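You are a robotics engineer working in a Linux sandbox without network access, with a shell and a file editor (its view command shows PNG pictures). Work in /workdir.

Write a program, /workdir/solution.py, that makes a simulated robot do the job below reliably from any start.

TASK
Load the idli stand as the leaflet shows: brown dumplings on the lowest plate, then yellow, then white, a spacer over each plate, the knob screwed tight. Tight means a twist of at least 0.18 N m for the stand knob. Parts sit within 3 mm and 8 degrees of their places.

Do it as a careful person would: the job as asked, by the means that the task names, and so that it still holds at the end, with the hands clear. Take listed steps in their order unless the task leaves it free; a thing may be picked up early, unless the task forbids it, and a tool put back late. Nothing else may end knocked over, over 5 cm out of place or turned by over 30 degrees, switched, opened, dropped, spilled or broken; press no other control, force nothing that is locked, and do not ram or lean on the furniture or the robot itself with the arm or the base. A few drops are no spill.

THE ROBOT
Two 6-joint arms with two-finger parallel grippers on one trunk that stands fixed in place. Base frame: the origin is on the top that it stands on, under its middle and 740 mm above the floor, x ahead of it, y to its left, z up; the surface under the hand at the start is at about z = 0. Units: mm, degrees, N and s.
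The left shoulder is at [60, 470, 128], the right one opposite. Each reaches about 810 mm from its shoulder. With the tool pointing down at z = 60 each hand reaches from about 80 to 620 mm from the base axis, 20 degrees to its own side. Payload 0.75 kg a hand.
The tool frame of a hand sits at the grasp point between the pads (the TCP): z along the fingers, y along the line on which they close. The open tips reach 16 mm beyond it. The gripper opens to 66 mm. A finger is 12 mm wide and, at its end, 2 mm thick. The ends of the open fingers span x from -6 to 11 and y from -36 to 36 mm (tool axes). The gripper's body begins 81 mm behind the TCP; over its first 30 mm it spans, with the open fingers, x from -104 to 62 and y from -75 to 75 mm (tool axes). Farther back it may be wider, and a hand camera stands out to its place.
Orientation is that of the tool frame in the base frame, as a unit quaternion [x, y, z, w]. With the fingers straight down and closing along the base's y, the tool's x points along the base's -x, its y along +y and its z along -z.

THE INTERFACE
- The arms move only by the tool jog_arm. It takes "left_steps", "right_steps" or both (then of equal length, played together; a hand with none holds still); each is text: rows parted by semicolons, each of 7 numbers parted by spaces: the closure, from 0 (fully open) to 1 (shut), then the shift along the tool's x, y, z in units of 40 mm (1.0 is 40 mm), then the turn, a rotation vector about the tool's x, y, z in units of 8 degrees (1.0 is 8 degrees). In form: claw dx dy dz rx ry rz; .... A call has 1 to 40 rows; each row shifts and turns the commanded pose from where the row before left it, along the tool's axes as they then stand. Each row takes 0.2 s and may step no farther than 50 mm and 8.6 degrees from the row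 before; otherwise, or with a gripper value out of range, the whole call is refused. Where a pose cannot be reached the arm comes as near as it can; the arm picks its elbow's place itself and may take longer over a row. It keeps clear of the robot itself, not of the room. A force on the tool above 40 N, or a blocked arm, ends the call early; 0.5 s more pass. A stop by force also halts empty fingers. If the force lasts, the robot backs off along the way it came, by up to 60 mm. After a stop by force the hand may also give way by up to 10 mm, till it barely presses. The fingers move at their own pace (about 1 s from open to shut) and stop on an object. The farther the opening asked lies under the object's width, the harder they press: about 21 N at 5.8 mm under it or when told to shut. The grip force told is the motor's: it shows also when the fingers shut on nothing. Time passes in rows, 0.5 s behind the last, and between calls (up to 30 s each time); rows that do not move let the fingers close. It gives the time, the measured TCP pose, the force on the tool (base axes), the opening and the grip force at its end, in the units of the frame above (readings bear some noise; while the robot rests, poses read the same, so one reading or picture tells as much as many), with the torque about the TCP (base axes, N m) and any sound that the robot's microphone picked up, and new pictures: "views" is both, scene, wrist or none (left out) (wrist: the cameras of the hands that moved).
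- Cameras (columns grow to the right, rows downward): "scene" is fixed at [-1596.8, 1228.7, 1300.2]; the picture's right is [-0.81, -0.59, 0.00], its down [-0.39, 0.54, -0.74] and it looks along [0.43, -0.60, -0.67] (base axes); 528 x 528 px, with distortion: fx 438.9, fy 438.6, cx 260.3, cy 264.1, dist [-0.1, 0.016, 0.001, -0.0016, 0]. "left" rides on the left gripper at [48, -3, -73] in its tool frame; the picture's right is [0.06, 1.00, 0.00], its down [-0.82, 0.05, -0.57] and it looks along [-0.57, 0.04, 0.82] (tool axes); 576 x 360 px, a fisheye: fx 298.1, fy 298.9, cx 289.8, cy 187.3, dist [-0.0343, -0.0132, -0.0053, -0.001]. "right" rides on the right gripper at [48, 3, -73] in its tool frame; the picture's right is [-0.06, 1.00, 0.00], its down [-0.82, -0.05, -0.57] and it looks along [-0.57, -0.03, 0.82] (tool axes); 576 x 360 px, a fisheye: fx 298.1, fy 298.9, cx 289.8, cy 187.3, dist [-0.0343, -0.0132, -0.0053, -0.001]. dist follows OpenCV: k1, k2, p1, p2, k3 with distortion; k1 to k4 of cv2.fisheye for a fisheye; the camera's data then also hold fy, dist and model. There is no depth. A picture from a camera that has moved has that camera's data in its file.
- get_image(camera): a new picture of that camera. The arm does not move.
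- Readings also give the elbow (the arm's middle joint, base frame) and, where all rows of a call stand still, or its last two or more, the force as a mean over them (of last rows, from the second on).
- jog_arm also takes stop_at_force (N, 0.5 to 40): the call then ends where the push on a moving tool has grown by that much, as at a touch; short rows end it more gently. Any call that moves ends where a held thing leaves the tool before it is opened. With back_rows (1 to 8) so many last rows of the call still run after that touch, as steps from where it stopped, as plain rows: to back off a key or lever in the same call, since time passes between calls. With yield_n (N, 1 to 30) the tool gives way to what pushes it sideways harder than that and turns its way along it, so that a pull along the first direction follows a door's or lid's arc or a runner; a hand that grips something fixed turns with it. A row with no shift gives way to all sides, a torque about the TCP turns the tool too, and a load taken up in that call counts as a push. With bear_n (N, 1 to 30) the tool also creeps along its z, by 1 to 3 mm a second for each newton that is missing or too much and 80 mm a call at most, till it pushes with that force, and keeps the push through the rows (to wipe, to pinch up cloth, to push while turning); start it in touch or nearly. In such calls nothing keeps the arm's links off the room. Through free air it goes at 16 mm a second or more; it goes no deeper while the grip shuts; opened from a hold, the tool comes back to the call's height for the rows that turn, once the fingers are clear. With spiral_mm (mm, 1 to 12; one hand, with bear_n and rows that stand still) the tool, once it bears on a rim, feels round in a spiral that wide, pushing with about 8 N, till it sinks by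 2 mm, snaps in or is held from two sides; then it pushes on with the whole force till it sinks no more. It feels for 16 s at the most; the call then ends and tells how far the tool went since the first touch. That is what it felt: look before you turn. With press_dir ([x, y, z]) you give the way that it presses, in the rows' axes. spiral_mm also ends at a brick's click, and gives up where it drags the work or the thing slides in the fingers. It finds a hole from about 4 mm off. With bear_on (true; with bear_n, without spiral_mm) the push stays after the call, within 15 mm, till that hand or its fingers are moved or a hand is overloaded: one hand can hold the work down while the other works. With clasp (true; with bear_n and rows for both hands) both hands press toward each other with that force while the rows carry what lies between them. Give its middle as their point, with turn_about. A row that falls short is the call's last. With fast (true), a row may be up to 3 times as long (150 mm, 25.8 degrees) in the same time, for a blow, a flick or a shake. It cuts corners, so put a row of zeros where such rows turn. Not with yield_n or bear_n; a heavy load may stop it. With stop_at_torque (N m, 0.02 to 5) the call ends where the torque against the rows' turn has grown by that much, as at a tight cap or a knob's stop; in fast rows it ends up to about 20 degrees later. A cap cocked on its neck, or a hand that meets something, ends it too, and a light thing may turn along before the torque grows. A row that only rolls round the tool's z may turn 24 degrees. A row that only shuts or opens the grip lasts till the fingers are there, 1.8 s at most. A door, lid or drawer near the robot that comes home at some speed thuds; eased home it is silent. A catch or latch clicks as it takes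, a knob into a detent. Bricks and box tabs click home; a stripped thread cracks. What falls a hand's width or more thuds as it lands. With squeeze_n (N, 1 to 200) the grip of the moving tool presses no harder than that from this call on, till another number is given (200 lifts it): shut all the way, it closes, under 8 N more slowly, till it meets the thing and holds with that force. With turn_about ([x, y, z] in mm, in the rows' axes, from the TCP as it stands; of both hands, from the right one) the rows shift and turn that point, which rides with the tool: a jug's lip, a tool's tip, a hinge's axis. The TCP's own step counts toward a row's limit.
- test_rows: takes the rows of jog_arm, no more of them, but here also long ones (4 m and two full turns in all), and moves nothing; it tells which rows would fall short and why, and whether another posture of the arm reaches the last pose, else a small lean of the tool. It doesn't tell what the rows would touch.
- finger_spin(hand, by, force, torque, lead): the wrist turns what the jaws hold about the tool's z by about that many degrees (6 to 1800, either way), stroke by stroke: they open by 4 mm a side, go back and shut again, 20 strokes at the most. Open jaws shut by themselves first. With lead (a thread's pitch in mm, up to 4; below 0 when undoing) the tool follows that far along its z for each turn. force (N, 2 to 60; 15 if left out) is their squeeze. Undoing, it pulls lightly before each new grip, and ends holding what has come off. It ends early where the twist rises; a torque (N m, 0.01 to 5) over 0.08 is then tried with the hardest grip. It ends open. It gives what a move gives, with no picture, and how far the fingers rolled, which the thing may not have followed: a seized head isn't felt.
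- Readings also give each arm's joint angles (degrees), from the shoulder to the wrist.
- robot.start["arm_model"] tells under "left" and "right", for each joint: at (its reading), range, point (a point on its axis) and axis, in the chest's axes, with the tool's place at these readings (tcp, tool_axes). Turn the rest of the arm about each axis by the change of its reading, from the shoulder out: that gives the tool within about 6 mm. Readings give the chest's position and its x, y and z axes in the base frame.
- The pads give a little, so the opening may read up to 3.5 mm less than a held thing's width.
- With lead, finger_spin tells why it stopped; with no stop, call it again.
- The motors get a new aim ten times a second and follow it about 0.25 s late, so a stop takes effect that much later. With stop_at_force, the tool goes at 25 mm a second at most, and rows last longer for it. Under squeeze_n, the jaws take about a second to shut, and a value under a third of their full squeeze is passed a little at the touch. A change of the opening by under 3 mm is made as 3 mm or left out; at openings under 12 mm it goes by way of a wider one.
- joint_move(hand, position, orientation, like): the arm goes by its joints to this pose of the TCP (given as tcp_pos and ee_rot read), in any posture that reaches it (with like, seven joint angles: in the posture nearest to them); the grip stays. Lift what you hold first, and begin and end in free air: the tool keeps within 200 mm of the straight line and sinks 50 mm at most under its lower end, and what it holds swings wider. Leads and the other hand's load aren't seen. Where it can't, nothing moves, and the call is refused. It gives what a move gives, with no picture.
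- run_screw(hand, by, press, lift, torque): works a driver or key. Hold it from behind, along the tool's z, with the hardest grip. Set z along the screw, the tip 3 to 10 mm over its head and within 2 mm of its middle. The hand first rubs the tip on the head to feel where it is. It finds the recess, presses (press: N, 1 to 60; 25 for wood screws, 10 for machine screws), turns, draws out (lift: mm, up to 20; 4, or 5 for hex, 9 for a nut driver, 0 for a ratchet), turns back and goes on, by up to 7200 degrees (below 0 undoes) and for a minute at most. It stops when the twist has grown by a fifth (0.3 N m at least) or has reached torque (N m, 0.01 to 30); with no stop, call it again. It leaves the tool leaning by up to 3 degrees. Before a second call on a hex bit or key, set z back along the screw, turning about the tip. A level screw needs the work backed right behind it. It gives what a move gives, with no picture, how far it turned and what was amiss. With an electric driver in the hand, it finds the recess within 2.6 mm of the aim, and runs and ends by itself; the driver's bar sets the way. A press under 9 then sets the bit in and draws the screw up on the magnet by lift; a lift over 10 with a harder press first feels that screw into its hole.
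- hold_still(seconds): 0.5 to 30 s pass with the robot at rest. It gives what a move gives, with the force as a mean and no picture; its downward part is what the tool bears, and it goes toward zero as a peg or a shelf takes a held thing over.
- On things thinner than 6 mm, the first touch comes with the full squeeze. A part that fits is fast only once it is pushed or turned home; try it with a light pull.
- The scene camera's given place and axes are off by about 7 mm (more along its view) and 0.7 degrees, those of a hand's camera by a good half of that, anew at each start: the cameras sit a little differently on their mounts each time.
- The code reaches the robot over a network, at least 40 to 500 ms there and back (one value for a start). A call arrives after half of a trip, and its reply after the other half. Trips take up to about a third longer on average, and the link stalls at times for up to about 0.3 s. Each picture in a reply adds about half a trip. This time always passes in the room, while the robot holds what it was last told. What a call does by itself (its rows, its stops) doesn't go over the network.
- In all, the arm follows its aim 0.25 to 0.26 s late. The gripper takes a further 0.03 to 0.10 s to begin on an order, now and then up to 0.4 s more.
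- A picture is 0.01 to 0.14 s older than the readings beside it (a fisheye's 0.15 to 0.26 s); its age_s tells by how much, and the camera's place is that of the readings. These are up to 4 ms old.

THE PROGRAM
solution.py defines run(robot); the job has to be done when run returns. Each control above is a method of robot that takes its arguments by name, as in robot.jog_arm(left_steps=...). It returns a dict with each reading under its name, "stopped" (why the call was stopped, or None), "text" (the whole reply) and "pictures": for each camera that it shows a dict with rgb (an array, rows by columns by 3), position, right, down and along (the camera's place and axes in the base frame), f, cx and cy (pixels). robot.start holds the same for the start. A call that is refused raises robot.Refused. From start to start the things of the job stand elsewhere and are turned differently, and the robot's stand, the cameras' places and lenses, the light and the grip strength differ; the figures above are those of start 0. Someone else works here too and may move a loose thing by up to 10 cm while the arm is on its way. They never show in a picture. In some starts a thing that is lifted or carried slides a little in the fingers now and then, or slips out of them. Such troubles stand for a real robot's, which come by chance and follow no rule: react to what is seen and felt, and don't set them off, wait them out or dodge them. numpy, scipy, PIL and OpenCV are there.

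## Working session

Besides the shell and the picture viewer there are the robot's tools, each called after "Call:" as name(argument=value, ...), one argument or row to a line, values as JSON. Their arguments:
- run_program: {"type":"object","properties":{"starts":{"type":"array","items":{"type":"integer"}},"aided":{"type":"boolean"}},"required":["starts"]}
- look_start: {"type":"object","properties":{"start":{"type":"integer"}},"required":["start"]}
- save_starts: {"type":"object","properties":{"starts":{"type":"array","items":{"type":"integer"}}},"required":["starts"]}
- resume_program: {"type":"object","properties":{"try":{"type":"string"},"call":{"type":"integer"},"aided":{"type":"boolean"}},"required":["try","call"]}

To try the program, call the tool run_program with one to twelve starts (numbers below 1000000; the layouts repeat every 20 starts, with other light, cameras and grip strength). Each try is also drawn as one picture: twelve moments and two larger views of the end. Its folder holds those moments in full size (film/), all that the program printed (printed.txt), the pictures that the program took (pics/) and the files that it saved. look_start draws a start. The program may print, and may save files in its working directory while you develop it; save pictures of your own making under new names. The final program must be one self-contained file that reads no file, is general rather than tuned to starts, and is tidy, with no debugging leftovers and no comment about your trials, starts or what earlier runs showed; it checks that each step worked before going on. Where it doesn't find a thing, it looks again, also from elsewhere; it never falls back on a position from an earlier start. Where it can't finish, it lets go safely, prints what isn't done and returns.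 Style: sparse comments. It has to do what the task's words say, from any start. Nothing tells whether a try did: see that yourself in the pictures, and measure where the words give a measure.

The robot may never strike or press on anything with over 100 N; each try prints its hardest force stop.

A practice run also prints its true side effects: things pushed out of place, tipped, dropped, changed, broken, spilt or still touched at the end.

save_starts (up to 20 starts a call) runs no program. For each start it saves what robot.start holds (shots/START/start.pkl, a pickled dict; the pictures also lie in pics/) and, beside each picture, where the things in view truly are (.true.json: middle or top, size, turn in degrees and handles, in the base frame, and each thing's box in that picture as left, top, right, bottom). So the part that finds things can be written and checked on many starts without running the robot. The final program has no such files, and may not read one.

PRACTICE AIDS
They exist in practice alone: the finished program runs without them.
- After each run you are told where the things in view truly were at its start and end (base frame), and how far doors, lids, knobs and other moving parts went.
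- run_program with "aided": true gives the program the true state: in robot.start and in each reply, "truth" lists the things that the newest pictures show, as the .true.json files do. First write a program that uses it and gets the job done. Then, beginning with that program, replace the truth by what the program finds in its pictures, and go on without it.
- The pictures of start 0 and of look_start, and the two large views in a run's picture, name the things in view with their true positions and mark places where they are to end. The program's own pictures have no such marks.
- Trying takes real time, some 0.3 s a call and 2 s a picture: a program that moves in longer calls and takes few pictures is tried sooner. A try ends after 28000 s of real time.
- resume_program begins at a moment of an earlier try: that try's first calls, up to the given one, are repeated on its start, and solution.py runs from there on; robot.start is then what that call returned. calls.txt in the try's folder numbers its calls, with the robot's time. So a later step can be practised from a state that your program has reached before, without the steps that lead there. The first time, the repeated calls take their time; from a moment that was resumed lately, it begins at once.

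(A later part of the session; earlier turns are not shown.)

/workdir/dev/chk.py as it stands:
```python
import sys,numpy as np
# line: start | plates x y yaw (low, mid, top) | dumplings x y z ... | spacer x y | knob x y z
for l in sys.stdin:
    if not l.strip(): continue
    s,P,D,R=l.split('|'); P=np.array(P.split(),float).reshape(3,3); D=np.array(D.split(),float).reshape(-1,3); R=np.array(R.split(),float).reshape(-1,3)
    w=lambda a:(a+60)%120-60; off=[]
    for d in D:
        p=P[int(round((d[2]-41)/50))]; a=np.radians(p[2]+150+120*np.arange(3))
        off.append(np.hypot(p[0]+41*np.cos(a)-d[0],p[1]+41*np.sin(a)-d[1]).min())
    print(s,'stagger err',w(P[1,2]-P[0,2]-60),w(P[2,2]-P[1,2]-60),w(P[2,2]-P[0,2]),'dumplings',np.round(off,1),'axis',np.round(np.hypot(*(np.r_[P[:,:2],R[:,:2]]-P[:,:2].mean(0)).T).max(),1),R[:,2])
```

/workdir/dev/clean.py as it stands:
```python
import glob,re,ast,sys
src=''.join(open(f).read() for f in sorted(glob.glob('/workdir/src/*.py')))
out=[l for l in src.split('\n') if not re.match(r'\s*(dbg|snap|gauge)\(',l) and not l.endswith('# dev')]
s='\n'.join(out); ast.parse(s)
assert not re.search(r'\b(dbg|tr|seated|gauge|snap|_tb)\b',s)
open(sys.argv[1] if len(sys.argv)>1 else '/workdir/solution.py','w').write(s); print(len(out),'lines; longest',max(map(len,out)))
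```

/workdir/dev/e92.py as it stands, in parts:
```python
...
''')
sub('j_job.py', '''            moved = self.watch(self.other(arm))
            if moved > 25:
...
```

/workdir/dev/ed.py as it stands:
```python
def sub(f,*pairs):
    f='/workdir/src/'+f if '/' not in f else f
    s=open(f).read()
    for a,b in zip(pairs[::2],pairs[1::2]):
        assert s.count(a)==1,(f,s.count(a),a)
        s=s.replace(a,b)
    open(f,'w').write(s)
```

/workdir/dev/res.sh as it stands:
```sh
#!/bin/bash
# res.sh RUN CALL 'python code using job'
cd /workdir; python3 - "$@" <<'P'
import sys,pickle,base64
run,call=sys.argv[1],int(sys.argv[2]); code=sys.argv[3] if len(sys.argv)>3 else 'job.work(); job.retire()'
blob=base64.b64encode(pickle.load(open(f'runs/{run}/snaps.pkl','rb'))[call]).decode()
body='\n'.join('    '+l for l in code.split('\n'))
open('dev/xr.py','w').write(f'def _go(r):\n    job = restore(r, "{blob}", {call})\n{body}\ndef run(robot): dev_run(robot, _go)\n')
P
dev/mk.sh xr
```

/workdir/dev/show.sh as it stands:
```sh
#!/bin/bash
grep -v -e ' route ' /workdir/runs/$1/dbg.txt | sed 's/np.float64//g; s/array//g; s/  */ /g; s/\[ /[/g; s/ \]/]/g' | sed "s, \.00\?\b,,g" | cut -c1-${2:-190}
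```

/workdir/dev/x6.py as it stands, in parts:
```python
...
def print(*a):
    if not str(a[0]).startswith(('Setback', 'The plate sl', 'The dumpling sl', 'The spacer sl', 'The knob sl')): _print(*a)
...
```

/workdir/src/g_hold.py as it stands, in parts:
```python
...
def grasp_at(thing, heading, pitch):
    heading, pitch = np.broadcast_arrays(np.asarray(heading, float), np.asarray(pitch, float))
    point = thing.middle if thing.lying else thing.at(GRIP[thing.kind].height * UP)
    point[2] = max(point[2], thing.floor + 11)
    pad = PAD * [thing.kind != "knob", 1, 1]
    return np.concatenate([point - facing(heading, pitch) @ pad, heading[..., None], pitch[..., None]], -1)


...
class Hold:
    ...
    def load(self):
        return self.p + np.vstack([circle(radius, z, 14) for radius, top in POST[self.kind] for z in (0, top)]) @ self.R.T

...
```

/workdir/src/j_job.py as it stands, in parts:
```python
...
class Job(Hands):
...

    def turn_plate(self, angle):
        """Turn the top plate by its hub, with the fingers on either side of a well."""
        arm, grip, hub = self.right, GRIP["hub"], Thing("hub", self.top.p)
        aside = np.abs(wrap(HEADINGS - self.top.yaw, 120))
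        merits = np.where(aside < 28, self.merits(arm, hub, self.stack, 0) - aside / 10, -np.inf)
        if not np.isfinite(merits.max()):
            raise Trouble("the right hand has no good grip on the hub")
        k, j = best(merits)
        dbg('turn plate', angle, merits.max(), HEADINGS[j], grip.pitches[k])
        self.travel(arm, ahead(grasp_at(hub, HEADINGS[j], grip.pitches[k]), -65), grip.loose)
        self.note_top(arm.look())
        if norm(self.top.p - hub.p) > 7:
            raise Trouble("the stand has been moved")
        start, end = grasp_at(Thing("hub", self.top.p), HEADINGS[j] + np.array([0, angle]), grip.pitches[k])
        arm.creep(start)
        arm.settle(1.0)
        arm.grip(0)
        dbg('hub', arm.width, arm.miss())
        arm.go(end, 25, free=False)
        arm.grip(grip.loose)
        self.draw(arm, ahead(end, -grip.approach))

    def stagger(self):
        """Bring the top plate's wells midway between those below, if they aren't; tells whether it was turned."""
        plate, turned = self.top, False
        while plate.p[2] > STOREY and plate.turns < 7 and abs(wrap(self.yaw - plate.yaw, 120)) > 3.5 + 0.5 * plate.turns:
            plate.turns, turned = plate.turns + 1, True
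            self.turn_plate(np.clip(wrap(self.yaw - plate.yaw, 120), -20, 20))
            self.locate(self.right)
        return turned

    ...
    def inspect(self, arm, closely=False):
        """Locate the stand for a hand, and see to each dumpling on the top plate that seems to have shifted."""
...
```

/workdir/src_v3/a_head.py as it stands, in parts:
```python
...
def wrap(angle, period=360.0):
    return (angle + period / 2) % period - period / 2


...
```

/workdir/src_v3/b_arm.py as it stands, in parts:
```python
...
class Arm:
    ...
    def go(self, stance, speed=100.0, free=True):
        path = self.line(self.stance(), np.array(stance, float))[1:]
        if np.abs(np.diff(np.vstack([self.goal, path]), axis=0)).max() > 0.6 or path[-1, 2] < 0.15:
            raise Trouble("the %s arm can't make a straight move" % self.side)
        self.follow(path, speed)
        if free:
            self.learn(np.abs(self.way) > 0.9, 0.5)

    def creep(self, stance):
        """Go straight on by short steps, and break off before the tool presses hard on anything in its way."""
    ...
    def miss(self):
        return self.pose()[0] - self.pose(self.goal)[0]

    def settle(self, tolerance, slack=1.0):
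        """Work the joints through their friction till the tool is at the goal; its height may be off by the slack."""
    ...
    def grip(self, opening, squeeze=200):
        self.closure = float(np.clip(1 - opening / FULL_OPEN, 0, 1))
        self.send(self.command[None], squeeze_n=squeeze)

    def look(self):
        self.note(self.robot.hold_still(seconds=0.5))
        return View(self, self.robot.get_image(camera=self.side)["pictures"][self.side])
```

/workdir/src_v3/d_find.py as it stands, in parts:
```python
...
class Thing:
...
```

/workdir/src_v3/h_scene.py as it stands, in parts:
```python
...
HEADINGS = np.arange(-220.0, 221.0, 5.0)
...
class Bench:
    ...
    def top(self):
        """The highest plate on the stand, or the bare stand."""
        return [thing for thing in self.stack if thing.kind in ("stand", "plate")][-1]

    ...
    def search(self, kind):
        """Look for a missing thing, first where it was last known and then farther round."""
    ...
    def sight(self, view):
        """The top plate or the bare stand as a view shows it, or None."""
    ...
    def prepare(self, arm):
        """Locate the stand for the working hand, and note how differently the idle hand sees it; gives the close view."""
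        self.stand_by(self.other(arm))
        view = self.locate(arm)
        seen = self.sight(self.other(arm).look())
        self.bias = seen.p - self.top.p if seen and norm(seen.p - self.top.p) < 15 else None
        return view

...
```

```bash
cd /workdir && python3 - <<'EOF'
import pickle
log=pickle.load(open('runs/070_start498/log.pkl','rb'))
prev=None
for k,(n,kw,d) in enumerate(log):
    T=d.get('truth') or []
    if 330<k<700 and T:
        P={int(t['centre'][2]):(int(t['yaw']),*map(int,t['centre'][:2])) for t in T if ('plate' in t['name'] and 30<t['centre'][2]<90 and t['centre'][1]<50) or t['name']=='idli stand'}
        s=[P.get(z,('-',))[0] for z in (92,34,84)]
        if s!=prev and '-' not in s[1:]: print(k,s,P.get(92)); prev=s
EOF
```

```text
341 [-108, 0, -61] (-108, 283, -56)
419 [-108, 0, -63] (-108, 283, -56)
458 [-108, 0, -65] (-108, 283, -56)
540 [-108, 0, -59] (-108, 282, -56)
541 [-108, 0, -55] (-108, 282, -56)
559 [-108, 0, -47] (-108, 282, -57)
560 [-108, 0, -53] (-108, 282, -57)
579 [-108, 0, -52] (-108, 282, -57)
580 [-108, 0, -51] (-108, 282, -57)
581 [-108, 0, -52] (-108, 282, -57)
599 [-108, 0, -43] (-108, 282, -57)
600 [-108, 0, -52] (-108, 282, -57)
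619 [-108, 0, -50] (-108, 281, -57)
620 [-108, 0, -53] (-108, 281, -57)
638 [-108, 0, -48] (-108, 281, -57)
639 [-108, 0, -55] (-108, 281, -57)
```

```bash
cd /workdir && cat > dev/t96.py <<'EOF'
import sys,re,glob,numpy as np
for group in sys.argv[1:]:
    rows={'first':[], 'again':[]}
    for f in sorted(glob.glob(f'/workdir/runs/{group}_*/dbg.txt')):
        state=None; prev=None; head=None; per=[]
        for l in open(f):
            if ' SNAP ' in l: prev=None
            m=re.search(r'choose right dumpling \S+ \S+ \S+ (\S+) (\S+)',l)
            if m: head=float(m.group(1))
            m=re.search(r'leave dumpling \[(.*?)\]',l)
            if m: state='again' if prev else 'first'; prev=True; lv=np.array(m.group(1).split(),float)
            m=re.search(r'RESULT \w+ \[(.*?)\]',l)
            if m and state and abs(lv[2])<8:
                r=np.array(m.group(1).split(),float); c=np.exp(-1j*np.radians(head))
                a,b=complex(*lv[:2])*c,complex(*r[:2])*c
                rows[state].append((a.real,a.imag,(b-a).real,(b-a).imag,lv[2])); state=None; per.append(abs(b)>1.25)
    for k,a in rows.items():
        a=np.array(a)
        if len(a): print(group,k,len(a),'leave along/across, change along/across, z: mean',a.mean(0).round(2),'sd',a.std(0).round(2))
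EOF
python3 dev/t96.py 044 049 056 067 068 070
```

```text
044 first 72 leave along/across, change along/across, z: mean [ 0.06 -0.04  0.04 -0.08  0.94] sd [0.38 0.46 0.73 1.06 1.3 ]
044 again 31 leave along/across, change along/across, z: mean [ 0.18 -0.19 -0.13  0.15  2.17] sd [0.42 0.41 0.69 0.54 1.26]
049 first 54 leave along/across, change along/across, z: mean [-0.02 -0.02  0.14  0.18  1.12] sd [0.48 0.42 0.69 0.93 1.22]
049 again 15 leave along/across, change along/across, z: mean [ 0.03 -0.07  0.01  0.    1.8 ] sd [0.29 0.42 0.46 0.6  1.19]
056 first 18 leave along/across, change along/across, z: mean [-0.08 -0.13  0.43 -0.24  1.17] sd [0.47 0.45 0.61 0.93 1.16]
056 again 7 leave along/across, change along/across, z: mean [ 0.06  0.13  0.14 -0.15  2.05] sd [0.52 0.28 0.5  0.34 1.04]
067 first 1 leave along/across, change along/across, z: mean [ 0.65  0.22 -0.64  0.63  0.54] sd [0. 0. 0. 0. 0.]
067 again 11 leave along/across, change along/across, z: mean [0.03 0.15 0.16 0.1  1.45] sd [0.36 0.38 0.58 0.25 1.01]
068 first 1 leave along/across, change along/across, z: mean [-0.51  0.27 -0.27  0.64  1.01] sd [0. 0. 0. 0. 0.]
068 again 26 leave along/across, change along/across, z: mean [-0.03  0.21  0.05  0.12  1.44] sd [0.39 0.4  0.54 0.4  1.1 ]
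070 first 55 leave along/across, change along/across, z: mean [-0.03  0.01  0.09 -0.15  0.88] sd [0.43 0.43 0.7  1.09 1.35]
070 again 34 leave along/across, change along/across, z: mean [ 0.08  0.09 -0.    0.12  1.86] sd [0.32 0.43 0.73 0.56 1.12]
```

```bash
cd /workdir/dev && python3 - <<'EOF'
from ed import sub
sub('j_job.py', '''    def turn_plate(self, angle):
        """Turn the top plate by its hub, with the fingers on either side of a well."""''', '''    def turn_plate(self):
        """Turn the top plate toward its right yaw by its hub, with the fingers on either side of a well."""''',
"dbg('turn plate', angle, merits", "dbg('turn plate', wrap(self.yaw - self.top.yaw, 120), merits",
'''        start, end = grasp_at(Thing("hub", self.top.p), HEADINGS[j] + np.array([0, angle]), grip.pitches[k])
        arm.creep(start)
        arm.settle(1.0)
        arm.grip(0)
        dbg('hub', arm.width, arm.miss())
        arm.go(end, 25, free=False)
''', '''        hub.p = self.top.p.copy()
        arm.creep(grasp_at(hub, HEADINGS[j], grip.pitches[k]))
        arm.settle(1.0)
        arm.grip(0)
        dbg('hub', arm.width, arm.miss())
        # The loose plate turns as the fingers shut, so it is looked at again.
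        plate = self.sight(arm.look()) or self.top
        end = grasp_at(hub, HEADINGS[j] + np.clip(wrap(self.yaw - plate.yaw, 120), -20, 20), grip.pitches[k])
        arm.go(end, 25, free=False)
''',
"self.turn_plate(np.clip(wrap(self.yaw - plate.yaw, 120), -20, 20))", "self.turn_plate()")
EOF
cd .. && cat > tmp/ab3.txt <<'EOF'
y0 = job.yaw
for d in (0, 7, -3, 5, -8, 0, 12, 0):
    job.yaw = y0 + d
    job.prepare(job.right)
    job.top.turns = 0
    job.stagger()
    print(d, job.top.turns, round(wrap(job.yaw - job.top.yaw, 120), 1))
job.inspect(job.right)
EOF
dev/res.sh 070_start498 522 "$(cat tmp/ab3.txt)"
```

```text
built xr
```

Call:
resume_program(
  try="070_start498",
  call=522,
  aided=true,
)

```text
start 498: the program ran to its end; ended at 1319 s after 377 calls; force stops 0; side effects: none; picture: runs/071_start498/film.png
truly, at the start (base frame, mm): idli stand middle [281.0, -51.0, 92.0], turned -108.0 degrees; idli plate middle [250.0, 165.0, 18.0], turned -89.0 degrees; brass spacer middle [416.0, -207.0, 15.0], turned -89.0 degrees; brown dumpling middle [209.0, -229.0, 23.0], turned -89.0 degrees; brown dumpling middle [280.0, -303.0, 23.0], turned -89.0 degrees; brown dumpling middle [351.0, -376.0, 23.0], turned -89.0 degrees; idli plate middle [246.0, 329.0, 18.0], turned -89.0 degrees; brass spacer middle [417.0, -262.0, 15.0], turned -89.0 degrees; yellow dumpling middle [278.0, -228.0, 23.0], turned -89.0 degrees; yellow dumpling middle [349.0, -301.0, 23.0], turned -89.0 degrees; yellow dumpling middle [213.0, -379.0, 23.0], turned -89.0 degrees; idli plate middle [390.0, 250.0, 18.0], turned -89.0 degrees; brass spacer middle [419.0, -317.0, 15.0], turned -89.0 degrees; white dumpling middle [347.0, -226.0, 23.0],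 turned -89.0 degrees; white dumpling middle [211.0, -304.0, 23.0], turned -89.0 degrees; white dumpling middle [282.0, -378.0, 23.0], turned -89.0 degrees
truly, at the end (base frame, mm): idli stand middle [281.0, -57.0, 92.0], turned -108.0 degrees; idli plate middle [281.0, -58.0, 34.0], turned 0.0 degrees; brown dumpling middle [245.0, -38.0, 42.0], turned 11.0 degrees; idli plate middle [246.0, 329.0, 18.0], turned -89.0 degrees; brass spacer middle [417.0, -262.0, 15.0], turned -89.0 degrees; yellow dumpling middle [283.0, -17.0, 92.0], turned 159.0 degrees; yellow dumpling middle [317.0, -78.0, 92.0], turned 5.0 degrees; yellow dumpling middle [245.0, -78.0, 92.0], turned 164.0 degrees; idli plate middle [281.0, -57.0, 84.0], turned -61.0 degrees; brass spacer middle [419.0, -317.0, 15.0], turned -89.0 degrees; white dumpling middle [347.0, -226.0, 23.0], turned -89.0 degrees; white dumpling middle [211.0, -304.0, 23.0], turned -89.0 degrees; white dumpling middle [282.0, -378.0, 23.0], turned -89.0 degrees; stand knob middle [420.0, -382.0, 16.0], turned -89.0 degrees; blue tray middle [313.0, -302.0, 7.0], turned -89.0 degrees; leaflet middle [576.0, -26.0, 133.0], turned -89.0 degrees
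0 1 0.2
7 2 -0.1
-3 1 -0.0
5 1 -0.5
-8 2 -0.2
0 1 -0.2
12 2 0.2
0 1 0.1
```

```bash
cd /workdir && cp tmp/final_v3.py solution.py; dev/show.sh 071_start498 170 | grep -E "sight right|no sight|turn plate|hub|inspect|SETB" | grep -A2 -E "hub|inspect|SETB" | cut -c1-140
```

```text
 18 778.2 hub 17.00 [-0.33 -0.29 0.15]
 20 779.4 sight right plate [-1.07 -0.85 0.] 0.63 0.67 -87.95 10 0.61 T(0.6 1.0 0.0 y0 t0)
 27 792.2 sight right plate [-0.6 -0.32 0.] 0.84 1.00 -90.33 12 0.30 T(-0.2 0.6 0.0 y-0 t0)
--
 47 820.3 hub 17.50 [-0.22 0.51 -1.]
 49 821.5 sight right plate [0.27 -0.9 0.] 0.61 0.69 -89.72 10 0.43 T(0.3 0.2 0.0 y-0 t0)
 56 836.3 sight right plate [0.93 -0.41 0.] 0.84 1.00 -77.99 12 0.52 T(-0.6 -0.2 0.0 y0 t0)
--
 68 854.5 hub 18.20 [1.29 2. 0.91]
 70 855.7 sight right plate [-0.15 0.68 0.] 0.61 0.71 -77.78 10 0.65 T(-0.2 -0.1 0.0 y0 t0)
 77 867.0 sight right plate [0.02 0.06 0.] 0.86 1.00 -83.04 12 0.02 T(-0.1 -0.2 0.0 y0 t0)
--
 94 892.5 hub 17.00 [0. -0.18 -0.41]
 96 893.8 sight right plate [-0.89 -0.73 0.] 0.64 0.67 -77.63 10 0.38 T(-0.1 0.8 0.0 y-0 t0)
103 909.0 sight right plate [-0.66 -0.13 0.] 0.84 1.00 -93.08 12 0.37 T(-0.5 0.4 0.0 y0 t0)
--
120 934.6 hub 17.00 [0.07 -0.13 -0.44]
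122 935.9 sight right plate [-0.49 -0.86 0.] 0.62 0.67 -87.51 10 0.78 T(0.4 1.2 0.0 y-0 t0)
129 949.4 sight right plate [-0.45 -0.05 0.] 0.85 1.00 -84.60 12 0.54 T(0.0 0.5 0.0 y-0 t0)
--
147 975.9 hub 17.50 [-0.66 0.58 -0.36]
149 977.1 sight right plate [-0.07 -0.62 0.] 0.63 0.71 -84.04 10 0.62 T(0.4 1.0 0.0 y0 t0)
156 992.2 sight right plate [0.41 -0.19 0.] 0.84 1.00 -92.92 12 0.14 T(-0.3 -0.3 0.0 y0 t0)
--
169 1013.1 hub 17.00 [-0.26 1.42 -0.2]
171 1014.3 sight right plate [0.26 0.14 0.] 0.62 0.68 -86.66 10 0.53 T(-0.4 0.9 0.0 y-0 t0)
178 1028.4 sight right plate [-0.33 0.75 0.] 0.84 0.99 -97.95 12 0.18 T(-0.1 0.3 0.0 y0 t0)
--
195 1053.1 hub 17.00 [-0.49 0.06 -1.92]
197 1054.4 sight right plate [-0.4 -0.63 0.] 0.65 0.67 -92.46 10 0.49 T(0.1 1.0 0.0 y1 t0)
204 1067.4 sight right plate [-0.37 -0.23 0.] 0.84 1.00 -89.97 12 0.23 T(-0.2 -0.3 0.0 y0 t0)
--
221 1092.7 hub 17.50 [0.5 -0.35 -0.77]
223 1094.0 sight right plate [-0.3 -0.66 0.] 0.60 0.70 -89.30 10 0.75 T(0.6 0.3 0.0 y-0 t0)
230 1110.0 sight right plate [-0.37 0.49 0.] 0.84 1.00 -73.17 11 0.33 T(0.3 0.3 0.0 y0 t0)
--
244 1129.5 hub 17.80 [-0.16 -0.6 -0.99]
246 1130.8 sight right plate [-0.3 0.22 0.] 0.63 0.67 -73.08 10 0.85 T(-0.4 0.4 0.0 y0 t0)
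253 1141.9 sight right plate [0.33 0.09 0.] 0.84 1.00 -78.32 12 0.50 T(0.2 -0.3 0.0 y-0 t0)
--
273 1170.7 hub 17.00 [-0.98 0.52 0.74]
275 1171.9 sight right plate [-0.1 -0.52 0.] 0.64 0.68 -72.32 10 0.73 T(0.2 0.6 0.0 y-0 t0)
282 1187.9 sight right plate [0.53 0.26 0.] 0.84 1.00 -90.24 12 0.11 T(-0.7 -0.1 0.0 y0 t0)
--
287 1192.7 inspect [-3.57 0.73 0.] 0.82 1.00 yello off -3.0 1.0 z 92 tilt 0
287 1192.7 inspect [1.67 2.56 0.] 0.90 1.00 yello off 1.5 2.5 z 92 tilt 0
287 1192.7 inspect [0.77 -2.65 0.] 0.84 1.00 yello off 1.5 -2.5 z 92 tilt 0
292 1204.8 sight right plate [1.43 0.12 0.] 0.71 0.84 -90.06 9 0.28 T(-1.9 -0.2 0.0 y0 t0)
316 1233.6 sight right plate [0.24 -0.25 0.] 0.72 0.87 -90.22 10 0.52 T(-2.2 -0.1 0.0 y-1 t0)
```

```bash
cd /workdir && python3 dev/clean.py; python3 dev/lint.py solution.py; cp solution.py tmp/final_v4.py; diff tmp/final_v3.py solution.py; grep -nE "dbg|snap\(|gauge|tr\(|truth|open\(" solution.py | head
```

```text
2095 lines; longest 137
unused def run
unused def add_plate
unused def add_dumpling
unused def add_spacer
unused def add_knob
unused const _
969c969
<     "dumpling": Grip(16, 56, 47, 28, 40, 4, 65, [0, -5, 5, -10, 10, -15, 15, -21, 22, -27, 29, 36]),
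---
>     "dumpling": Grip(16, 56, 42, 27, 40, 4, 65, [0, -5, 5, -10, 10, -15, 15, -21, 22, -27, 29, 36]),
1802,1803c1802,1803
<     def turn_plate(self, angle):
<         """Turn the top plate by its hub, with the fingers on either side of a well."""
---
>     def turn_plate(self):
>         """Turn the top plate toward its right yaw by its hub, with the fingers on either side of a well."""
1814,1815c1814,1815
<         start, end = grasp_at(Thing("hub", self.top.p), HEADINGS[j] + np.array([0, angle]), grip.pitches[k])
<         arm.creep(start)
---
>         hub.p = self.top.p.copy()
>         arm.creep(grasp_at(hub, HEADINGS[j], grip.pitches[k]))
1817a1818,1820
>         # The loose plate turns as the fingers shut, so it is looked at again.
>         plate = self.sight(arm.look()) or self.top
>         end = grasp_at(hub, HEADINGS[j] + np.clip(wrap(self.yaw - plate.yaw, 120), -20, 20), grip.pitches[k])
1827c1830
<             self.turn_plate(np.clip(wrap(self.yaw - plate.yaw, 120), -20, 20))
---
>             self.turn_plate()
1857c1860,1862
<                 self.grasp(arm, dumpling, grasp_at(dumpling, heading, pitch))
---
>                 arm.grip(47)
>                 # Fingertips that rub on the well's wall shake the stand, so the grip is a high one.
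>                 self.grasp(arm, dumpling, grasp_at(dumpling, heading, pitch) + 3 * RAISE)
794:        q, mount_p, mount_R = (np.array([getattr(v, name) for v in views]) for name in ("q", "mount_p", "mount_R"))
2040:                getattr(self, "add_" + thing.kind)(thing)
```

Call:
run_program(
  starts=[500,501,502,503,504,505,506,507,508,509],
)

```text
start 500: the program ran to its end; ended at 1667 s after 1014 calls; force stops 0; side effects: none; picture: runs/072_start500/film.png
truly, at the start (base frame, mm): idli stand middle [298.0, -39.0, 92.0], turned -98.0 degrees; idli plate middle [249.0, 163.0, 18.0], turned -90.0 degrees; brass spacer middle [417.0, -178.0, 15.0], turned -89.0 degrees; brown dumpling middle [210.0, -199.0, 23.0], turned -89.0 degrees; brown dumpling middle [280.0, -272.0, 23.0], turned -89.0 degrees; brown dumpling middle [350.0, -346.0, 23.0], turned -89.0 degrees; idli plate middle [249.0, 327.0, 18.0], turned -90.0 degrees; brass spacer middle [417.0, -233.0, 15.0], turned -89.0 degrees; yellow dumpling middle [279.0, -197.0, 23.0], turned -89.0 degrees; yellow dumpling middle [349.0, -271.0, 23.0], turned -89.0 degrees; yellow dumpling middle [212.0, -348.0, 23.0], turned -89.0 degrees; idli plate middle [391.0, 245.0, 18.0], turned -90.0 degrees; brass spacer middle [418.0, -288.0, 15.0], turned -89.0 degrees; white dumpling middle [348.0, -196.0, 23.0], turned -89.0 degrees; white dumpling middle [211.0, -274.0, 23.0], turned -89.0 degrees; white dumpling middle [281.0, -347.0, 23.0], turned -89.0 degrees
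truly, at the end (base frame, mm): idli stand middle [296.0, -67.0, 92.0], turned -100.0 degrees; idli plate middle [296.0, -67.0, 34.0], turned -10.0 degrees; brown dumpling middle [265.0, -41.0, 41.0], turned -36.0 degrees; idli plate middle [295.0, -68.0, 134.0], turned -11.0 degrees; yellow dumpling middle [303.0, -28.0, 91.0], turned 137.0 degrees; idli plate middle [295.0, -67.0, 84.0], turned -70.0 degrees; brass spacer middle [295.0, -68.0, 159.0], turned -108.0 degrees; white dumpling middle [333.0, -54.0, 141.0], turned -15.0 degrees; white dumpling middle [265.0, -40.0, 141.0], turned -159.0 degrees; white dumpling middle [288.0, -108.0, 141.0], turned -60.0 degrees; stand knob middle [296.0, -67.0, 181.0], turned 133.0 degrees; blue tray middle [313.0, -272.0, 7.0], turned -89.0 degrees; green tray middle [320.0, 245.0, 7.0], turned -90.0 degrees; leaflet middle [571.0, -35.0, 133.0], turned -90.0 degrees
The stand is loaded, and its knob is tightened with 0.37 N m.

start 501: the program ran to its end; ended at 1695 s after 1136 calls; force stops 0; side effects: none; picture: runs/072_start501/film.png
truly, at the start (base frame, mm): idli stand middle [352.0, -76.0, 92.0], turned -106.0 degrees; idli plate middle [299.0, 113.0, 18.0], turned -90.0 degrees; brown dumpling middle [268.0, -250.0, 23.0], turned -90.0 degrees; brown dumpling middle [337.0, -325.0, 23.0], turned -90.0 degrees; brown dumpling middle [406.0, -400.0, 23.0], turned -90.0 degrees; idli plate middle [299.0, 277.0, 18.0], turned -90.0 degrees; yellow dumpling middle [337.0, -250.0, 23.0], turned -90.0 degrees; yellow dumpling middle [406.0, -325.0, 23.0], turned -90.0 degrees; yellow dumpling middle [268.0, -400.0, 23.0], turned -90.0 degrees; idli plate middle [441.0, 195.0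, 18.0], turned -90.0 degrees; brass spacer middle [475.0, -343.0, 15.0], turned -90.0 degrees; white dumpling middle [406.0, -250.0, 23.0], turned -90.0 degrees; white dumpling middle [268.0, -325.0, 23.0], turned -90.0 degrees; white dumpling middle [337.0, -400.0, 23.0], turned -90.0 degrees; stand knob middle [475.0, -408.0, 16.0], turned -90.0 degrees; blue tray middle [370.0, -325.0, 7.0], turned -90.0 degrees
truly, at the end (base frame, mm): idli stand middle [374.0, -126.0, 92.0], turned -160.0 degrees; idli plate middle [374.0, -126.0, 34.0], turned -131.0 degrees; brown dumpling middle [366.0, -166.0, 41.0], turned 179.0 degrees; brown dumpling middle [342.0, -99.0, 41.0], turned 39.0 degrees; idli plate middle [373.0, -126.0, 134.0], turned -128.0 degrees; yellow dumpling middle [406.0, -152.0, 91.0], turned -6.0 degrees; yellow dumpling middle [381.0, -87.0, 91.0], turned 168.0 degrees; yellow dumpling middle [336.0, -140.0, 91.0], turned -102.0 degrees; idli plate middle [374.0, -126.0, 84.0], turned 169.0 degrees; brass spacer middle [374.0, -126.0, 159.0], turned -79.0 degrees; white dumpling middle [411.0, -110.0, 141.0], turned -132.0 degrees; white dumpling middle [367.0, -165.0, 141.0], turned 168.0 degrees; white dumpling middle [341.0, -100.0, 141.0], turned -128.0 degrees; stand knob middle [374.0, -126.0, 181.0], turned 134.0 degrees; blue tray middle [370.0, -325.0, 7.0], turned -90.0 degrees; green tray middle [370.0, 195.0, 7.0], turned -90.0 degrees
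The stand is loaded, and its knob is tightened with 0.35 N m.

start 502: the program ran to its end; ended at 1353 s after 1007 calls; force stops 0; side effects: none; picture: runs/072_start502/film.png
truly, at the start (base frame, mm): idli stand middle [354.0, 32.0, 92.0], turned -103.0 degrees; idli plate middle [299.0, 213.0, 18.0], turned -90.0 degrees; brass spacer middle [475.0, -133.0, 15.0], turned -90.0 degrees; brown dumpling middle [268.0, -150.0, 23.0], turned -90.0 degrees; brown dumpling middle [337.0, -225.0, 23.0], turned -90.0 degrees; brown dumpling middle [406.0, -300.0, 23.0], turned -90.0 degrees; idli plate middle [299.0, 377.0, 18.0], turned -90.0 degrees; brass spacer middle [475.0, -188.0, 15.0], turned -90.0 degrees; yellow dumpling middle [337.0, -150.0, 23.0], turned -90.0 degrees; yellow dumpling middle [406.0, -225.0, 23.0], turned -90.0 degrees; yellow dumpling middle [268.0, -300.0, 23.0], turned -90.0 degrees; idli plate middle [441.0, 295.0, 18.0], turned -90.0 degrees; brass spacer middle [475.0, -243.0, 15.0], turned -90.0 degrees; white dumpling middle [406.0, -150.0, 23.0], turned -90.0 degrees; white dumpling middle [268.0, -225.0, 23.0], turned -90.0 degrees; white dumpling middle [337.0, -300.0, 23.0], turned -90.0 degrees
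truly, at the end (base frame, mm): idli stand middle [291.0, -28.0, 92.0], turned -168.0 degrees; idli plate middle [291.0, -28.0, 34.0], turned -125.0 degrees; brown dumpling middle [257.0, -5.0, 41.0], turned 94.0 degrees; idli plate middle [290.0, -28.0, 134.0], turned -125.0 degrees; yellow dumpling middle [294.0, 12.0, 91.0], turned 166.0 degrees; idli plate middle [290.0, -28.0, 84.0], turned 55.0 degrees; brass spacer middle [290.0, -28.0, 159.0], turned -163.0 degrees; white dumpling middle [328.0, -11.0, 141.0], turned -123.0 degrees; white dumpling middle [288.0, -69.0, 141.0], turned 149.0 degrees; white dumpling middle [257.0, -5.0, 141.0], turned -150.0 degrees; stand knob middle [291.0, -28.0, 181.0], turned -166.0 degrees; green tray middle [370.0, 295.0, 7.0], turned -90.0 degrees; blue tray middle [370.0, -225.0, 7.0], turned -90.0 degrees
The stand is loaded, and its knob is tightened with 0.37 N m.

start 503: the program ran to its end; ended at 1510 s after 1146 calls; force stops 0; side effects: none; picture: runs/072_start503/film.png
truly, at the start (base frame, mm): idli stand middle [400.0, -3.0, 92.0], turned -71.0 degrees; idli plate middle [302.0, 184.0, 18.0], turned -89.0 degrees; brass spacer middle [475.0, -133.0, 15.0], turned -90.0 degrees; brown dumpling middle [268.0, -150.0, 23.0], turned -90.0 degrees; brown dumpling middle [337.0, -225.0, 23.0], turned -90.0 degrees; brown dumpling middle [406.0, -300.0, 23.0], turned -90.0 degrees; idli plate middle [299.0, 348.0, 18.0], turned -89.0 degrees; brass spacer middle [475.0, -188.0, 15.0], turned -90.0 degrees; yellow dumpling middle [337.0, -150.0, 23.0], turned -90.0 degrees; yellow dumpling middle [406.0, -225.0, 23.0], turned -90.0 degrees; yellow dumpling middle [268.0, -300.0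, 23.0], turned -90.0 degrees; idli plate middle [442.0, 268.0, 18.0], turned -89.0 degrees; brass spacer middle [475.0, -243.0, 15.0], turned -90.0 degrees; white dumpling middle [406.0, -150.0, 23.0], turned -90.0 degrees; white dumpling middle [268.0, -225.0, 23.0], turned -90.0 degrees; white dumpling middle [337.0, -300.0, 23.0], turned -90.0 degrees
truly, at the end (base frame, mm): idli stand middle [290.0, -33.0, 92.0], turned 151.0 degrees; idli plate middle [290.0, -33.0, 34.0], turned -125.0 degrees; brown dumpling middle [257.0, -11.0, 41.0], turned 80.0 degrees; idli plate middle [290.0, -34.0, 134.0], turned -127.0 degrees; yellow dumpling middle [253.0, -50.0, 91.0], turned -118.0 degrees; yellow dumpling middle [295.0, 6.0, 91.0], turned 150.0 degrees; idli plate middle [290.0, -34.0, 84.0], turned 173.0 degrees; brass spacer middle [290.0, -34.0, 159.0], turned 122.0 degrees; white dumpling middle [286.0, -74.0, 141.0], turned 115.0 degrees; white dumpling middle [329.0, -18.0, 141.0], turned 85.0 degrees; white dumpling middle [258.0, -10.0, 141.0], turned -176.0 degrees; stand knob middle [290.0, -33.0, 181.0], turned 110.0 degrees; green tray middle [371.0, 267.0, 7.0], turned -89.0 degrees; blue tray middle [370.0, -225.0, 7.0], turned -90.0 degrees
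Setback: the dumpling is not where it was
The stand is loaded, and its knob is tightened with 0.38 N m.

start 504: the program ran to its end; ended at 1860 s after 1072 calls; force stops 0; side effects: none; picture: runs/072_start504/film.png
truly, at the start (base frame, mm): idli stand middle [318.0, -15.0, 92.0], turned -101.0 degrees; idli plate middle [249.0, 213.0, 18.0], turned -90.0 degrees; brass spacer middle [418.0, -136.0, 15.0], turned -88.0 degrees; brown dumpling middle [212.0, -159.0, 23.0], turned -88.0 degrees; brown dumpling middle [283.0, -232.0, 23.0], turned -88.0 degrees; brown dumpling middle [354.0, -305.0, 23.0], turned -88.0 degrees; idli plate middle [249.0, 377.0, 18.0], turned -90.0 degrees; brass spacer middle [420.0, -191.0, 15.0], turned -88.0 degrees; yellow dumpling middle [281.0, -157.0, 23.0], turned -88.0 degrees; yellow dumpling middle [352.0, -230.0, 23.0], turned -88.0 degrees; yellow dumpling middle [216.0, -309.0, 23.0], turned -88.0 degrees; idli plate middle [391.0, 295.0, 18.0], turned -90.0 degrees; brass spacer middle [422.0, -245.0, 15.0], turned -88.0 degrees; white dumpling middle [350.0, -155.0, 23.0], turned -88.0 degrees; white dumpling middle [214.0, -234.0, 23.0], turned -88.0 degrees; white dumpling middle [285.0, -307.0, 23.0], turned -88.0 degrees
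truly, at the end (base frame, mm): idli plate middle [294.0, -39.0, 34.0], turned 115.0 degrees; brown dumpling middle [259.0, -16.0, 41.0], turned 53.0 degrees; idli plate middle [293.0, -39.0, 134.0], turned 113.0 degrees; yellow dumpling middle [299.0, 3.0, 91.0], turned 26.0 degrees; idli plate middle [293.0, -39.0, 84.0], turned 54.0 degrees; brass spacer middle [293.0, -39.0, 159.0], turned 73.0 degrees; white dumpling middle [289.0, -80.0, 141.0], turned 95.0 degrees; white dumpling middle [262.0, -13.0, 141.0], turned 14.0 degrees; white dumpling middle [332.0, -23.0, 141.0], turned 90.0 degrees; stand knob middle [293.0, -39.0, 181.0], turned 57.0 degrees; green tray middle [320.0, 295.0, 7.0], turned -90.0 degrees; blue tray middle [316.0, -231.0, 7.0], turned -88.0 degrees
The stand is loaded, and its knob is tightened with 0.37 N m.

start 505: the program ran to its end; ended at 1600 s after 1123 calls; force stops 0; side effects: none; picture: runs/072_start505/film.png
truly, at the start (base frame, mm): idli stand middle [327.0, -14.0, 92.0], turned -101.0 degrees; idli plate middle [299.0, 213.0, 18.0], turned -90.0 degrees; brass spacer middle [466.0, -141.0, 15.0], turned -88.0 degrees; brown dumpling middle [260.0, -167.0, 23.0], turned -88.0 degrees; brown dumpling middle [331.0, -239.0, 23.0], turned -88.0 degrees; brown dumpling middle [403.0, -311.0, 23.0], turned -88.0 degrees; idli plate middle [299.0, 377.0, 18.0], turned -90.0 degrees; brass spacer middle [468.0, -196.0, 15.0], turned -88.0 degrees; yellow dumpling middle [328.0, -164.0, 23.0], turned -88.0 degrees; yellow dumpling middle [400.0, -236.0, 23.0], turned -88.0 degrees; yellow dumpling middle [266.0, -317.0, 23.0], turned -88.0 degrees; idli plate middle [441.0, 295.0, 18.0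], turned -90.0 degrees; brass spacer middle [470.0, -251.0, 15.0], turned -88.0 degrees; white dumpling middle [397.0, -161.0, 23.0], turned -88.0 degrees; white dumpling middle [263.0, -242.0, 23.0], turned -88.0 degrees; white dumpling middle [335.0, -314.0, 23.0], turned -88.0 degrees
truly, at the end (base frame, mm): idli stand middle [292.0, -50.0, 92.0], turned 146.0 degrees; idli plate middle [292.0, -50.0, 34.0], turned -118.0 degrees; brown dumpling middle [255.0, -31.0, 41.0], turned 98.0 degrees; idli plate middle [291.0, -50.0, 134.0], turned 0.0 degrees; yellow dumpling middle [257.0, -72.0, 91.0], turned -112.0 degrees; yellow dumpling middle [291.0, -10.0, 91.0], turned 158.0 degrees; idli plate middle [291.0, -50.0, 84.0], turned -179.0 degrees; brass spacer middle [292.0, -50.0, 159.0], turned 149.0 degrees; white dumpling middle [292.0, -91.0, 141.0], turned 163.0 degrees; white dumpling middle [327.0, -30.0, 141.0], turned -124.0 degrees; white dumpling middle [256.0, -30.0, 141.0], turned -167.0 degrees; stand knob middle [292.0, -50.0, 181.0], turned 136.0 degrees; green tray middle [370.0, 295.0, 7.0], turned -90.0 degrees; blue tray middle [364.0, -238.0, 7.0], turned -88.0 degrees
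Setback: the left hand was stopped: stopped in row 5 (left hand): the held thing left the tool; the commanded pose is now the measured one
The plate slipped out of the fingers.
The stand is loaded, and its knob is tightened with 0.34 N m.

start 506: the program ran to its end; ended at 1509 s after 1068 calls; force stops 0; side effects: none; picture: runs/072_start506/film.png
truly, at the start (base frame, mm): idli stand middle [309.0, 34.0, 92.0], turned -89.0 degrees; idli plate middle [251.0, 201.0, 18.0], turned -89.0 degrees; brass spacer middle [425.0, -133.0, 15.0], turned -90.0 degrees; brown dumpling middle [218.0, -150.0, 23.0], turned -90.0 degrees; brown dumpling middle [287.0, -225.0, 23.0], turned -90.0 degrees; brown dumpling middle [356.0, -300.0, 23.0], turned -90.0 degrees; idli plate middle [248.0, 365.0, 18.0], turned -89.0 degrees; brass spacer middle [425.0, -188.0, 15.0], turned -90.0 degrees; yellow dumpling middle [287.0, -150.0, 23.0], turned -90.0 degrees; yellow dumpling middle [356.0, -225.0, 23.0], turned -90.0 degrees; yellow dumpling middle [218.0, -300.0, 23.0], turned -90.0 degrees; idli plate middle [391.0, 286.0, 18.0], turned -89.0 degrees; brass spacer middle [425.0, -243.0, 15.0], turned -90.0 degrees; white dumpling middle [356.0, -150.0, 23.0], turned -90.0 degrees; white dumpling middle [218.0, -225.0, 23.0], turned -90.0 degrees; white dumpling middle [287.0, -300.0, 23.0], turned -90.0 degrees
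truly, at the end (base frame, mm): idli plate middle [288.0, -29.0, 34.0], turned -136.0 degrees; brown dumpling middle [260.0, 0.0, 41.0], turned 116.0 degrees; idli plate middle [288.0, -29.0, 134.0], turned -138.0 degrees; yellow dumpling middle [317.0, -60.0, 92.0], turned -61.0 degrees; yellow dumpling middle [299.0, 8.0, 91.0], turned 113.0 degrees; yellow dumpling middle [248.0, -39.0, 91.0], turned 135.0 degrees; idli plate middle [288.0, -30.0, 84.0], turned 43.0 degrees; brass spacer middle [288.0, -29.0, 159.0], turned -172.0 degrees; white dumpling middle [328.0, -20.0, 141.0], turned 133.0 degrees; white dumpling middle [277.0, -67.0, 141.0], turned -96.0 degrees; white dumpling middle [262.0, 2.0, 141.0], turned -166.0 degrees; stand knob middle [288.0, -30.0, 181.0], turned 147.0 degrees; green tray middle [320.0, 284.0, 7.0], turned -89.0 degrees; blue tray middle [320.0, -225.0, 7.0], turned -90.0 degrees
Setback: the dumpling is not where it was
The stand is loaded, and its knob is tightened with 0.35 N m.

start 507: the program ran to its end; ended at 1737 s after 1051 calls; force stops 0; side effects: none; picture: runs/072_start507/film.png
truly, at the start (base frame, mm): idli stand middle [308.0, -72.0, 92.0], turned -87.0 degrees; idli plate middle [249.0, 113.0, 18.0], turned -90.0 degrees; brown dumpling middle [216.0, -249.0, 23.0], turned -90.0 degrees; brown dumpling middle [285.0, -324.0, 23.0], turned -90.0 degrees; brown dumpling middle [355.0, -398.0, 23.0], turned -90.0 degrees; idli plate middle [249.0, 277.0, 18.0], turned -90.0 degrees; brass spacer middle [423.0, -286.0, 15.0], turned -90.0 degrees; yellow dumpling middle [285.0, -249.0, 23.0], turned -90.0 degrees; yellow dumpling middle [354.0, -323.0, 23.0], turned -90.0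 degrees; yellow dumpling middle [217.0, -399.0, 23.0], turned -90.0 degrees; idli plate middle [391.0, 195.0, 18.0], turned -90.0 degrees; brass spacer middle [423.0, -341.0, 15.0], turned -90.0 degrees; white dumpling middle [354.0, -248.0, 23.0], turned -90.0 degrees; white dumpling middle [216.0, -324.0, 23.0], turned -90.0 degrees; white dumpling middle [286.0, -399.0, 23.0], turned -90.0 degrees; stand knob middle [424.0, -406.0, 16.0], turned -90.0 degrees
truly, at the end (base frame, mm): idli stand middle [310.0, -79.0, 92.0], turned -91.0 degrees; idli plate middle [310.0, -80.0, 34.0], turned -4.0 degrees; brown dumpling middle [277.0, -57.0, 41.0], turned -30.0 degrees; idli plate middle [310.0, -79.0, 134.0], turned -4.0 degrees; yellow dumpling middle [313.0, -39.0, 91.0], turned 147.0 degrees; idli plate middle [310.0, -79.0, 84.0], turned -63.0 degrees; brass spacer middle [310.0, -79.0, 159.0], turned -120.0 degrees; white dumpling middle [347.0, -60.0, 141.0], turned -90.0 degrees; white dumpling middle [275.0, -57.0, 141.0], turned -155.0 degrees; white dumpling middle [308.0, -120.0, 141.0], turned -35.0 degrees; stand knob middle [310.0, -79.0, 181.0], turned -170.0 degrees; blue tray middle [318.0, -324.0, 7.0], turned -90.0 degrees; green tray middle [320.0, 195.0, 7.0], turned -90.0 degrees; leaflet middle [571.0, -85.0, 133.0], turned -90.0 degrees; yellow tray middle [155.0, 690.0, 18.0], turned -90.0 degrees
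The stand is loaded, and its knob is tightened with 0.36 N m.

start 508: the program ran to its end; ended at 1593 s after 1028 calls; force stops 0; side effects: none; picture: runs/072_start508/film.png
truly, at the start (base frame, mm): idli stand middle [327.0, -74.0, 92.0], turned -88.0 degrees; idli plate middle [249.0, 113.0, 18.0], turned -90.0 degrees; brass spacer middle [425.0, -233.0, 15.0], turned -90.0 degrees; brown dumpling middle [218.0, -250.0, 23.0], turned -90.0 degrees; brown dumpling middle [287.0, -325.0, 23.0], turned -90.0 degrees; brown dumpling middle [356.0, -400.0, 23.0], turned -90.0 degrees; idli plate middle [249.0, 277.0, 18.0], turned -90.0 degrees; brass spacer middle [425.0, -288.0, 15.0], turned -90.0 degrees; yellow dumpling middle [287.0, -250.0, 23.0], turned -90.0 degrees; yellow dumpling middle [356.0, -325.0, 23.0], turned -90.0 degrees; yellow dumpling middle [218.0, -400.0, 23.0], turned -90.0 degrees; idli plate middle [391.0, 195.0, 18.0], turned -90.0 degrees; brass spacer middle [425.0, -343.0, 15.0], turned -90.0 degrees; white dumpling middle [356.0, -250.0, 23.0], turned -90.0 degrees; white dumpling middle [218.0, -325.0, 23.0], turned -90.0 degrees; white dumpling middle [287.0, -400.0, 23.0], turned -90.0 degrees
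truly, at the end (base frame, mm): idli plate middle [333.0, -86.0, 34.0], turned -125.0 degrees; brown dumpling middle [329.0, -127.0, 41.0], turned -146.0 degrees; brown dumpling middle [299.0, -62.0, 41.0], turned 65.0 degrees; idli plate middle [333.0, -86.0, 134.0], turned -126.0 degrees; yellow dumpling middle [366.0, -109.0, 91.0], turned -10.0 degrees; yellow dumpling middle [336.0, -45.0, 91.0], turned 167.0 degrees; idli plate middle [332.0, -86.0, 84.0], turned 55.0 degrees; brass spacer middle [333.0, -86.0, 159.0], turned -174.0 degrees; white dumpling middle [369.0, -69.0, 141.0], turned -121.0 degrees; white dumpling middle [329.0, -127.0, 141.0], turned 159.0 degrees; white dumpling middle [299.0, -63.0, 141.0], turned -121.0 degrees; stand knob middle [333.0, -86.0, 181.0], turned 146.0 degrees; blue tray middle [320.0, -325.0, 7.0], turned -90.0 degrees; green tray middle [320.0, 195.0, 7.0], turned -90.0 degrees; leaflet middle [571.0, -85.0, 133.0], turned -90.0 degrees; yellow tray middle [155.0, 690.0, 18.0], turned -90.0 degrees
The stand is loaded, and its knob is tightened with 0.35 N m.

start 509: the program ran to its end; ended at 1757 s after 1073 calls; force stops 0; side effects: none; picture: runs/072_start509/film.png
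truly, at the start (base frame, mm): idli stand middle [319.0, -25.0, 92.0], turned -109.0 degrees; idli plate middle [249.0, 163.0, 18.0], turned -90.0 degrees; brass spacer middle [425.0, -183.0, 15.0], turned -90.0 degrees; brown dumpling middle [218.0, -200.0, 23.0], turned -90.0 degrees; brown dumpling middle [287.0, -275.0, 23.0], turned -90.0 degrees; brown dumpling middle [356.0, -350.0, 23.0], turned -90.0 degrees; idli plate middle [249.0, 327.0, 18.0], turned -90.0 degrees; brass spacer middle [425.0, -238.0, 15.0], turned -90.0 degrees; yellow dumpling middle [287.0, -200.0, 23.0], turned -90.0 degrees; yellow dumpling middle [356.0, -275.0, 23.0], turned -90.0 degrees; yellow dumpling middle [218.0, -350.0, 23.0], turned -90.0 degrees; idli plate middle [391.0, 245.0, 18.0], turned -90.0 degrees; brass spacer middle [425.0, -293.0, 15.0], turned -90.0 degrees; white dumpling middle [356.0, -200.0, 23.0], turned -90.0 degrees; white dumpling middle [218.0, -275.0, 23.0], turned -90.0 degrees; white dumpling middle [287.0, -350.0, 23.0], turned -90.0 degrees
truly, at the end (base frame, mm): idli stand middle [296.0, -64.0, 92.0], turned -123.0 degrees; idli plate middle [296.0, -64.0, 34.0], turned -18.0 degrees; brown dumpling middle [269.0, -35.0, 41.0], turned -44.0 degrees; idli plate middle [296.0, -64.0, 134.0], turned -19.0 degrees; yellow dumpling middle [307.0, -26.0, 91.0], turned 129.0 degrees; idli plate middle [296.0, -64.0, 84.0], turned -77.0 degrees; brass spacer middle [297.0, -64.0, 159.0], turned -117.0 degrees; white dumpling middle [337.0, -55.0, 141.0], turned -36.0 degrees; white dumpling middle [270.0, -34.0, 141.0], turned -169.0 degrees; white dumpling middle [282.0, -103.0, 141.0], turned -66.0 degrees; stand knob middle [296.0,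 -64.0, 181.0], turned 140.0 degrees; blue tray middle [320.0, -275.0, 7.0], turned -90.0 degrees; green tray middle [320.0, 245.0, 7.0], turned -90.0 degrees; leaflet middle [571.0, -35.0, 133.0], turned -90.0 degrees
The stand is loaded, and its knob is tightened with 0.36 N m.
```

```bash
cd /workdir && python3 dev/chk.py <<'EOF'
500|296 -67 -10 295 -67 -70 295 -68 -11|265 -41 41 303 -28 91 333 -54 141 265 -40 141 288 -108 141|295 -68 159 296 -67 181
501|374 -126 -131 374 -126 169 373 -126 -128|366 -166 41 342 -99 41 406 -152 91 381 -87 91 336 -140 91 411 -110 141 367 -165 141 341 -100 141|374 -126 159 374 -126 181
502|291 -28 -125 290 -28 55 290 -28 -125|257 -5 41 294 12 91 328 -11 141 288 -69 141 257 -5 141|290 -28 159 291 -28 181
503|290 -33 -125 290 -34 173 290 -34 -127|257 -11 41 253 -50 91 295 6 91 286 -74 141 329 -18 141 258 -10 141|290 -34 159 290 -33 181
504|294 -39 115 293 -39 54 293 -39 113|259 -16 41 299 3 91 289 -80 141 262 -13 141 332 -23 141|293 -39 159 293 -39 181
505|292 -50 -118 291 -50 -179 291 -50 0|255 -31 41 257 -72 91 291 -10 91 292 -91 141 327 -30 141 256 -30 141|292 -50 159 292 -50 181
506|288 -29 -136 288 -30 43 288 -29 -138|260 0 41 317 -60 92 299 8 91 248 -39 91 328 -20 141 277 -67 141 262 2 141|288 -29 159 288 -30 181
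507|310 -80 -4 310 -79 -63 310 -79 -4|277 -57 41 313 -39 91 347 -60 141 275 -57 141 308 -120 141|310 -79 159 310 -79 181
508|333 -86 -125 332 -86 55 333 -86 -126|329 -127 41 299 -62 41 366 -109 91 336 -45 91 369 -69 141 329 -127 141 299 -63 141|333 -86 159 333 -86 181
509|296 -64 -18 296 -64 -77 296 -64 -19|269 -35 41 307 -26 91 337 -55 141 270 -34 141 282 -103 141|297 -64 159 296 -64 181
EOF
cat dev/last.py; python3 dev/last.py 072
```

```text
500 stagger err 0.0 -1.0 -1.0 dumplings [0.5 1.6 1.  1.5 0.9] axis 0.7 [159. 181.]
501 stagger err 0.0 3.0 3.0 dumplings [0.3 1.1 1.4 1.5 1.  0.6 1.6 0.8] axis 0.7 [159. 181.]
502 stagger err 0.0 0.0 0.0 dumplings [0.7 0.9 0.9 1.6 0.8] axis 0.7 [159. 181.]
503 stagger err -2.0 0.0 -2.0 dumplings [1.6 0.7 0.7 1.2 1.3 1. ] axis 0.7 [159. 181.]
504 stagger err -1.0 -1.0 -2.0 dumplings [1.5 2.1 1.  2.2 1.3] axis 0.7 [159. 181.]
505 stagger err -1.0 -1.0 -2.0 dumplings [0.8 1.4 1.2 1.  0.7 0.7] axis 0.7 [159. 181.]
506 stagger err -1.0 -1.0 -2.0 dumplings [0.7 1.  1.6 0.2 0.5 1.9 1.5] axis 0.7 [159. 181.]
507 stagger err 1.0 -1.0 0.0 dumplings [1.  1.3 1.  1.4 0.9] axis 0.7 [159. 181.]
508 stagger err 0.0 -1.0 -1.0 dumplings [0.5 0.6 0.7 0.5 1.5 0.4 1.4] axis 0.7 [159. 181.]
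509 stagger err 1.0 -2.0 -1.0 dumplings [1.5 1.6 1.4 1.3 0.7] axis 1.0 [159. 181.]
import glob,cv2,numpy as np,sys,os
ims=[]
for r in sorted(glob.glob(f'/workdir/runs/{sys.argv[1]}_start*')):
    col=[]
    for cam in ('right','left'):
        f=max(glob.glob(f'{r}/pics/*_{cam}.png'),key=lambda f:int(os.path.basename(f).split('_')[0]))
        im=cv2.imread(f)
        im=im[:240,138:438] if cam=='right' else cv2.resize(im[10:150,200:375],(300,240),interpolation=cv2.INTER_CUBIC)
        im=im.copy(); cv2.putText(im,r[-3:],(5,20),0,0.7,(0,0,255),2); col.append(im)
    ims.append(np.vstack(col))
while len(ims)%5: ims.append(np.zeros_like(ims[0]))
cv2.imwrite('/workdir/tmp/m.png',np.vstack([np.hstack(ims[i:i+5]) for i in range(0,len(ims),5)]))
```

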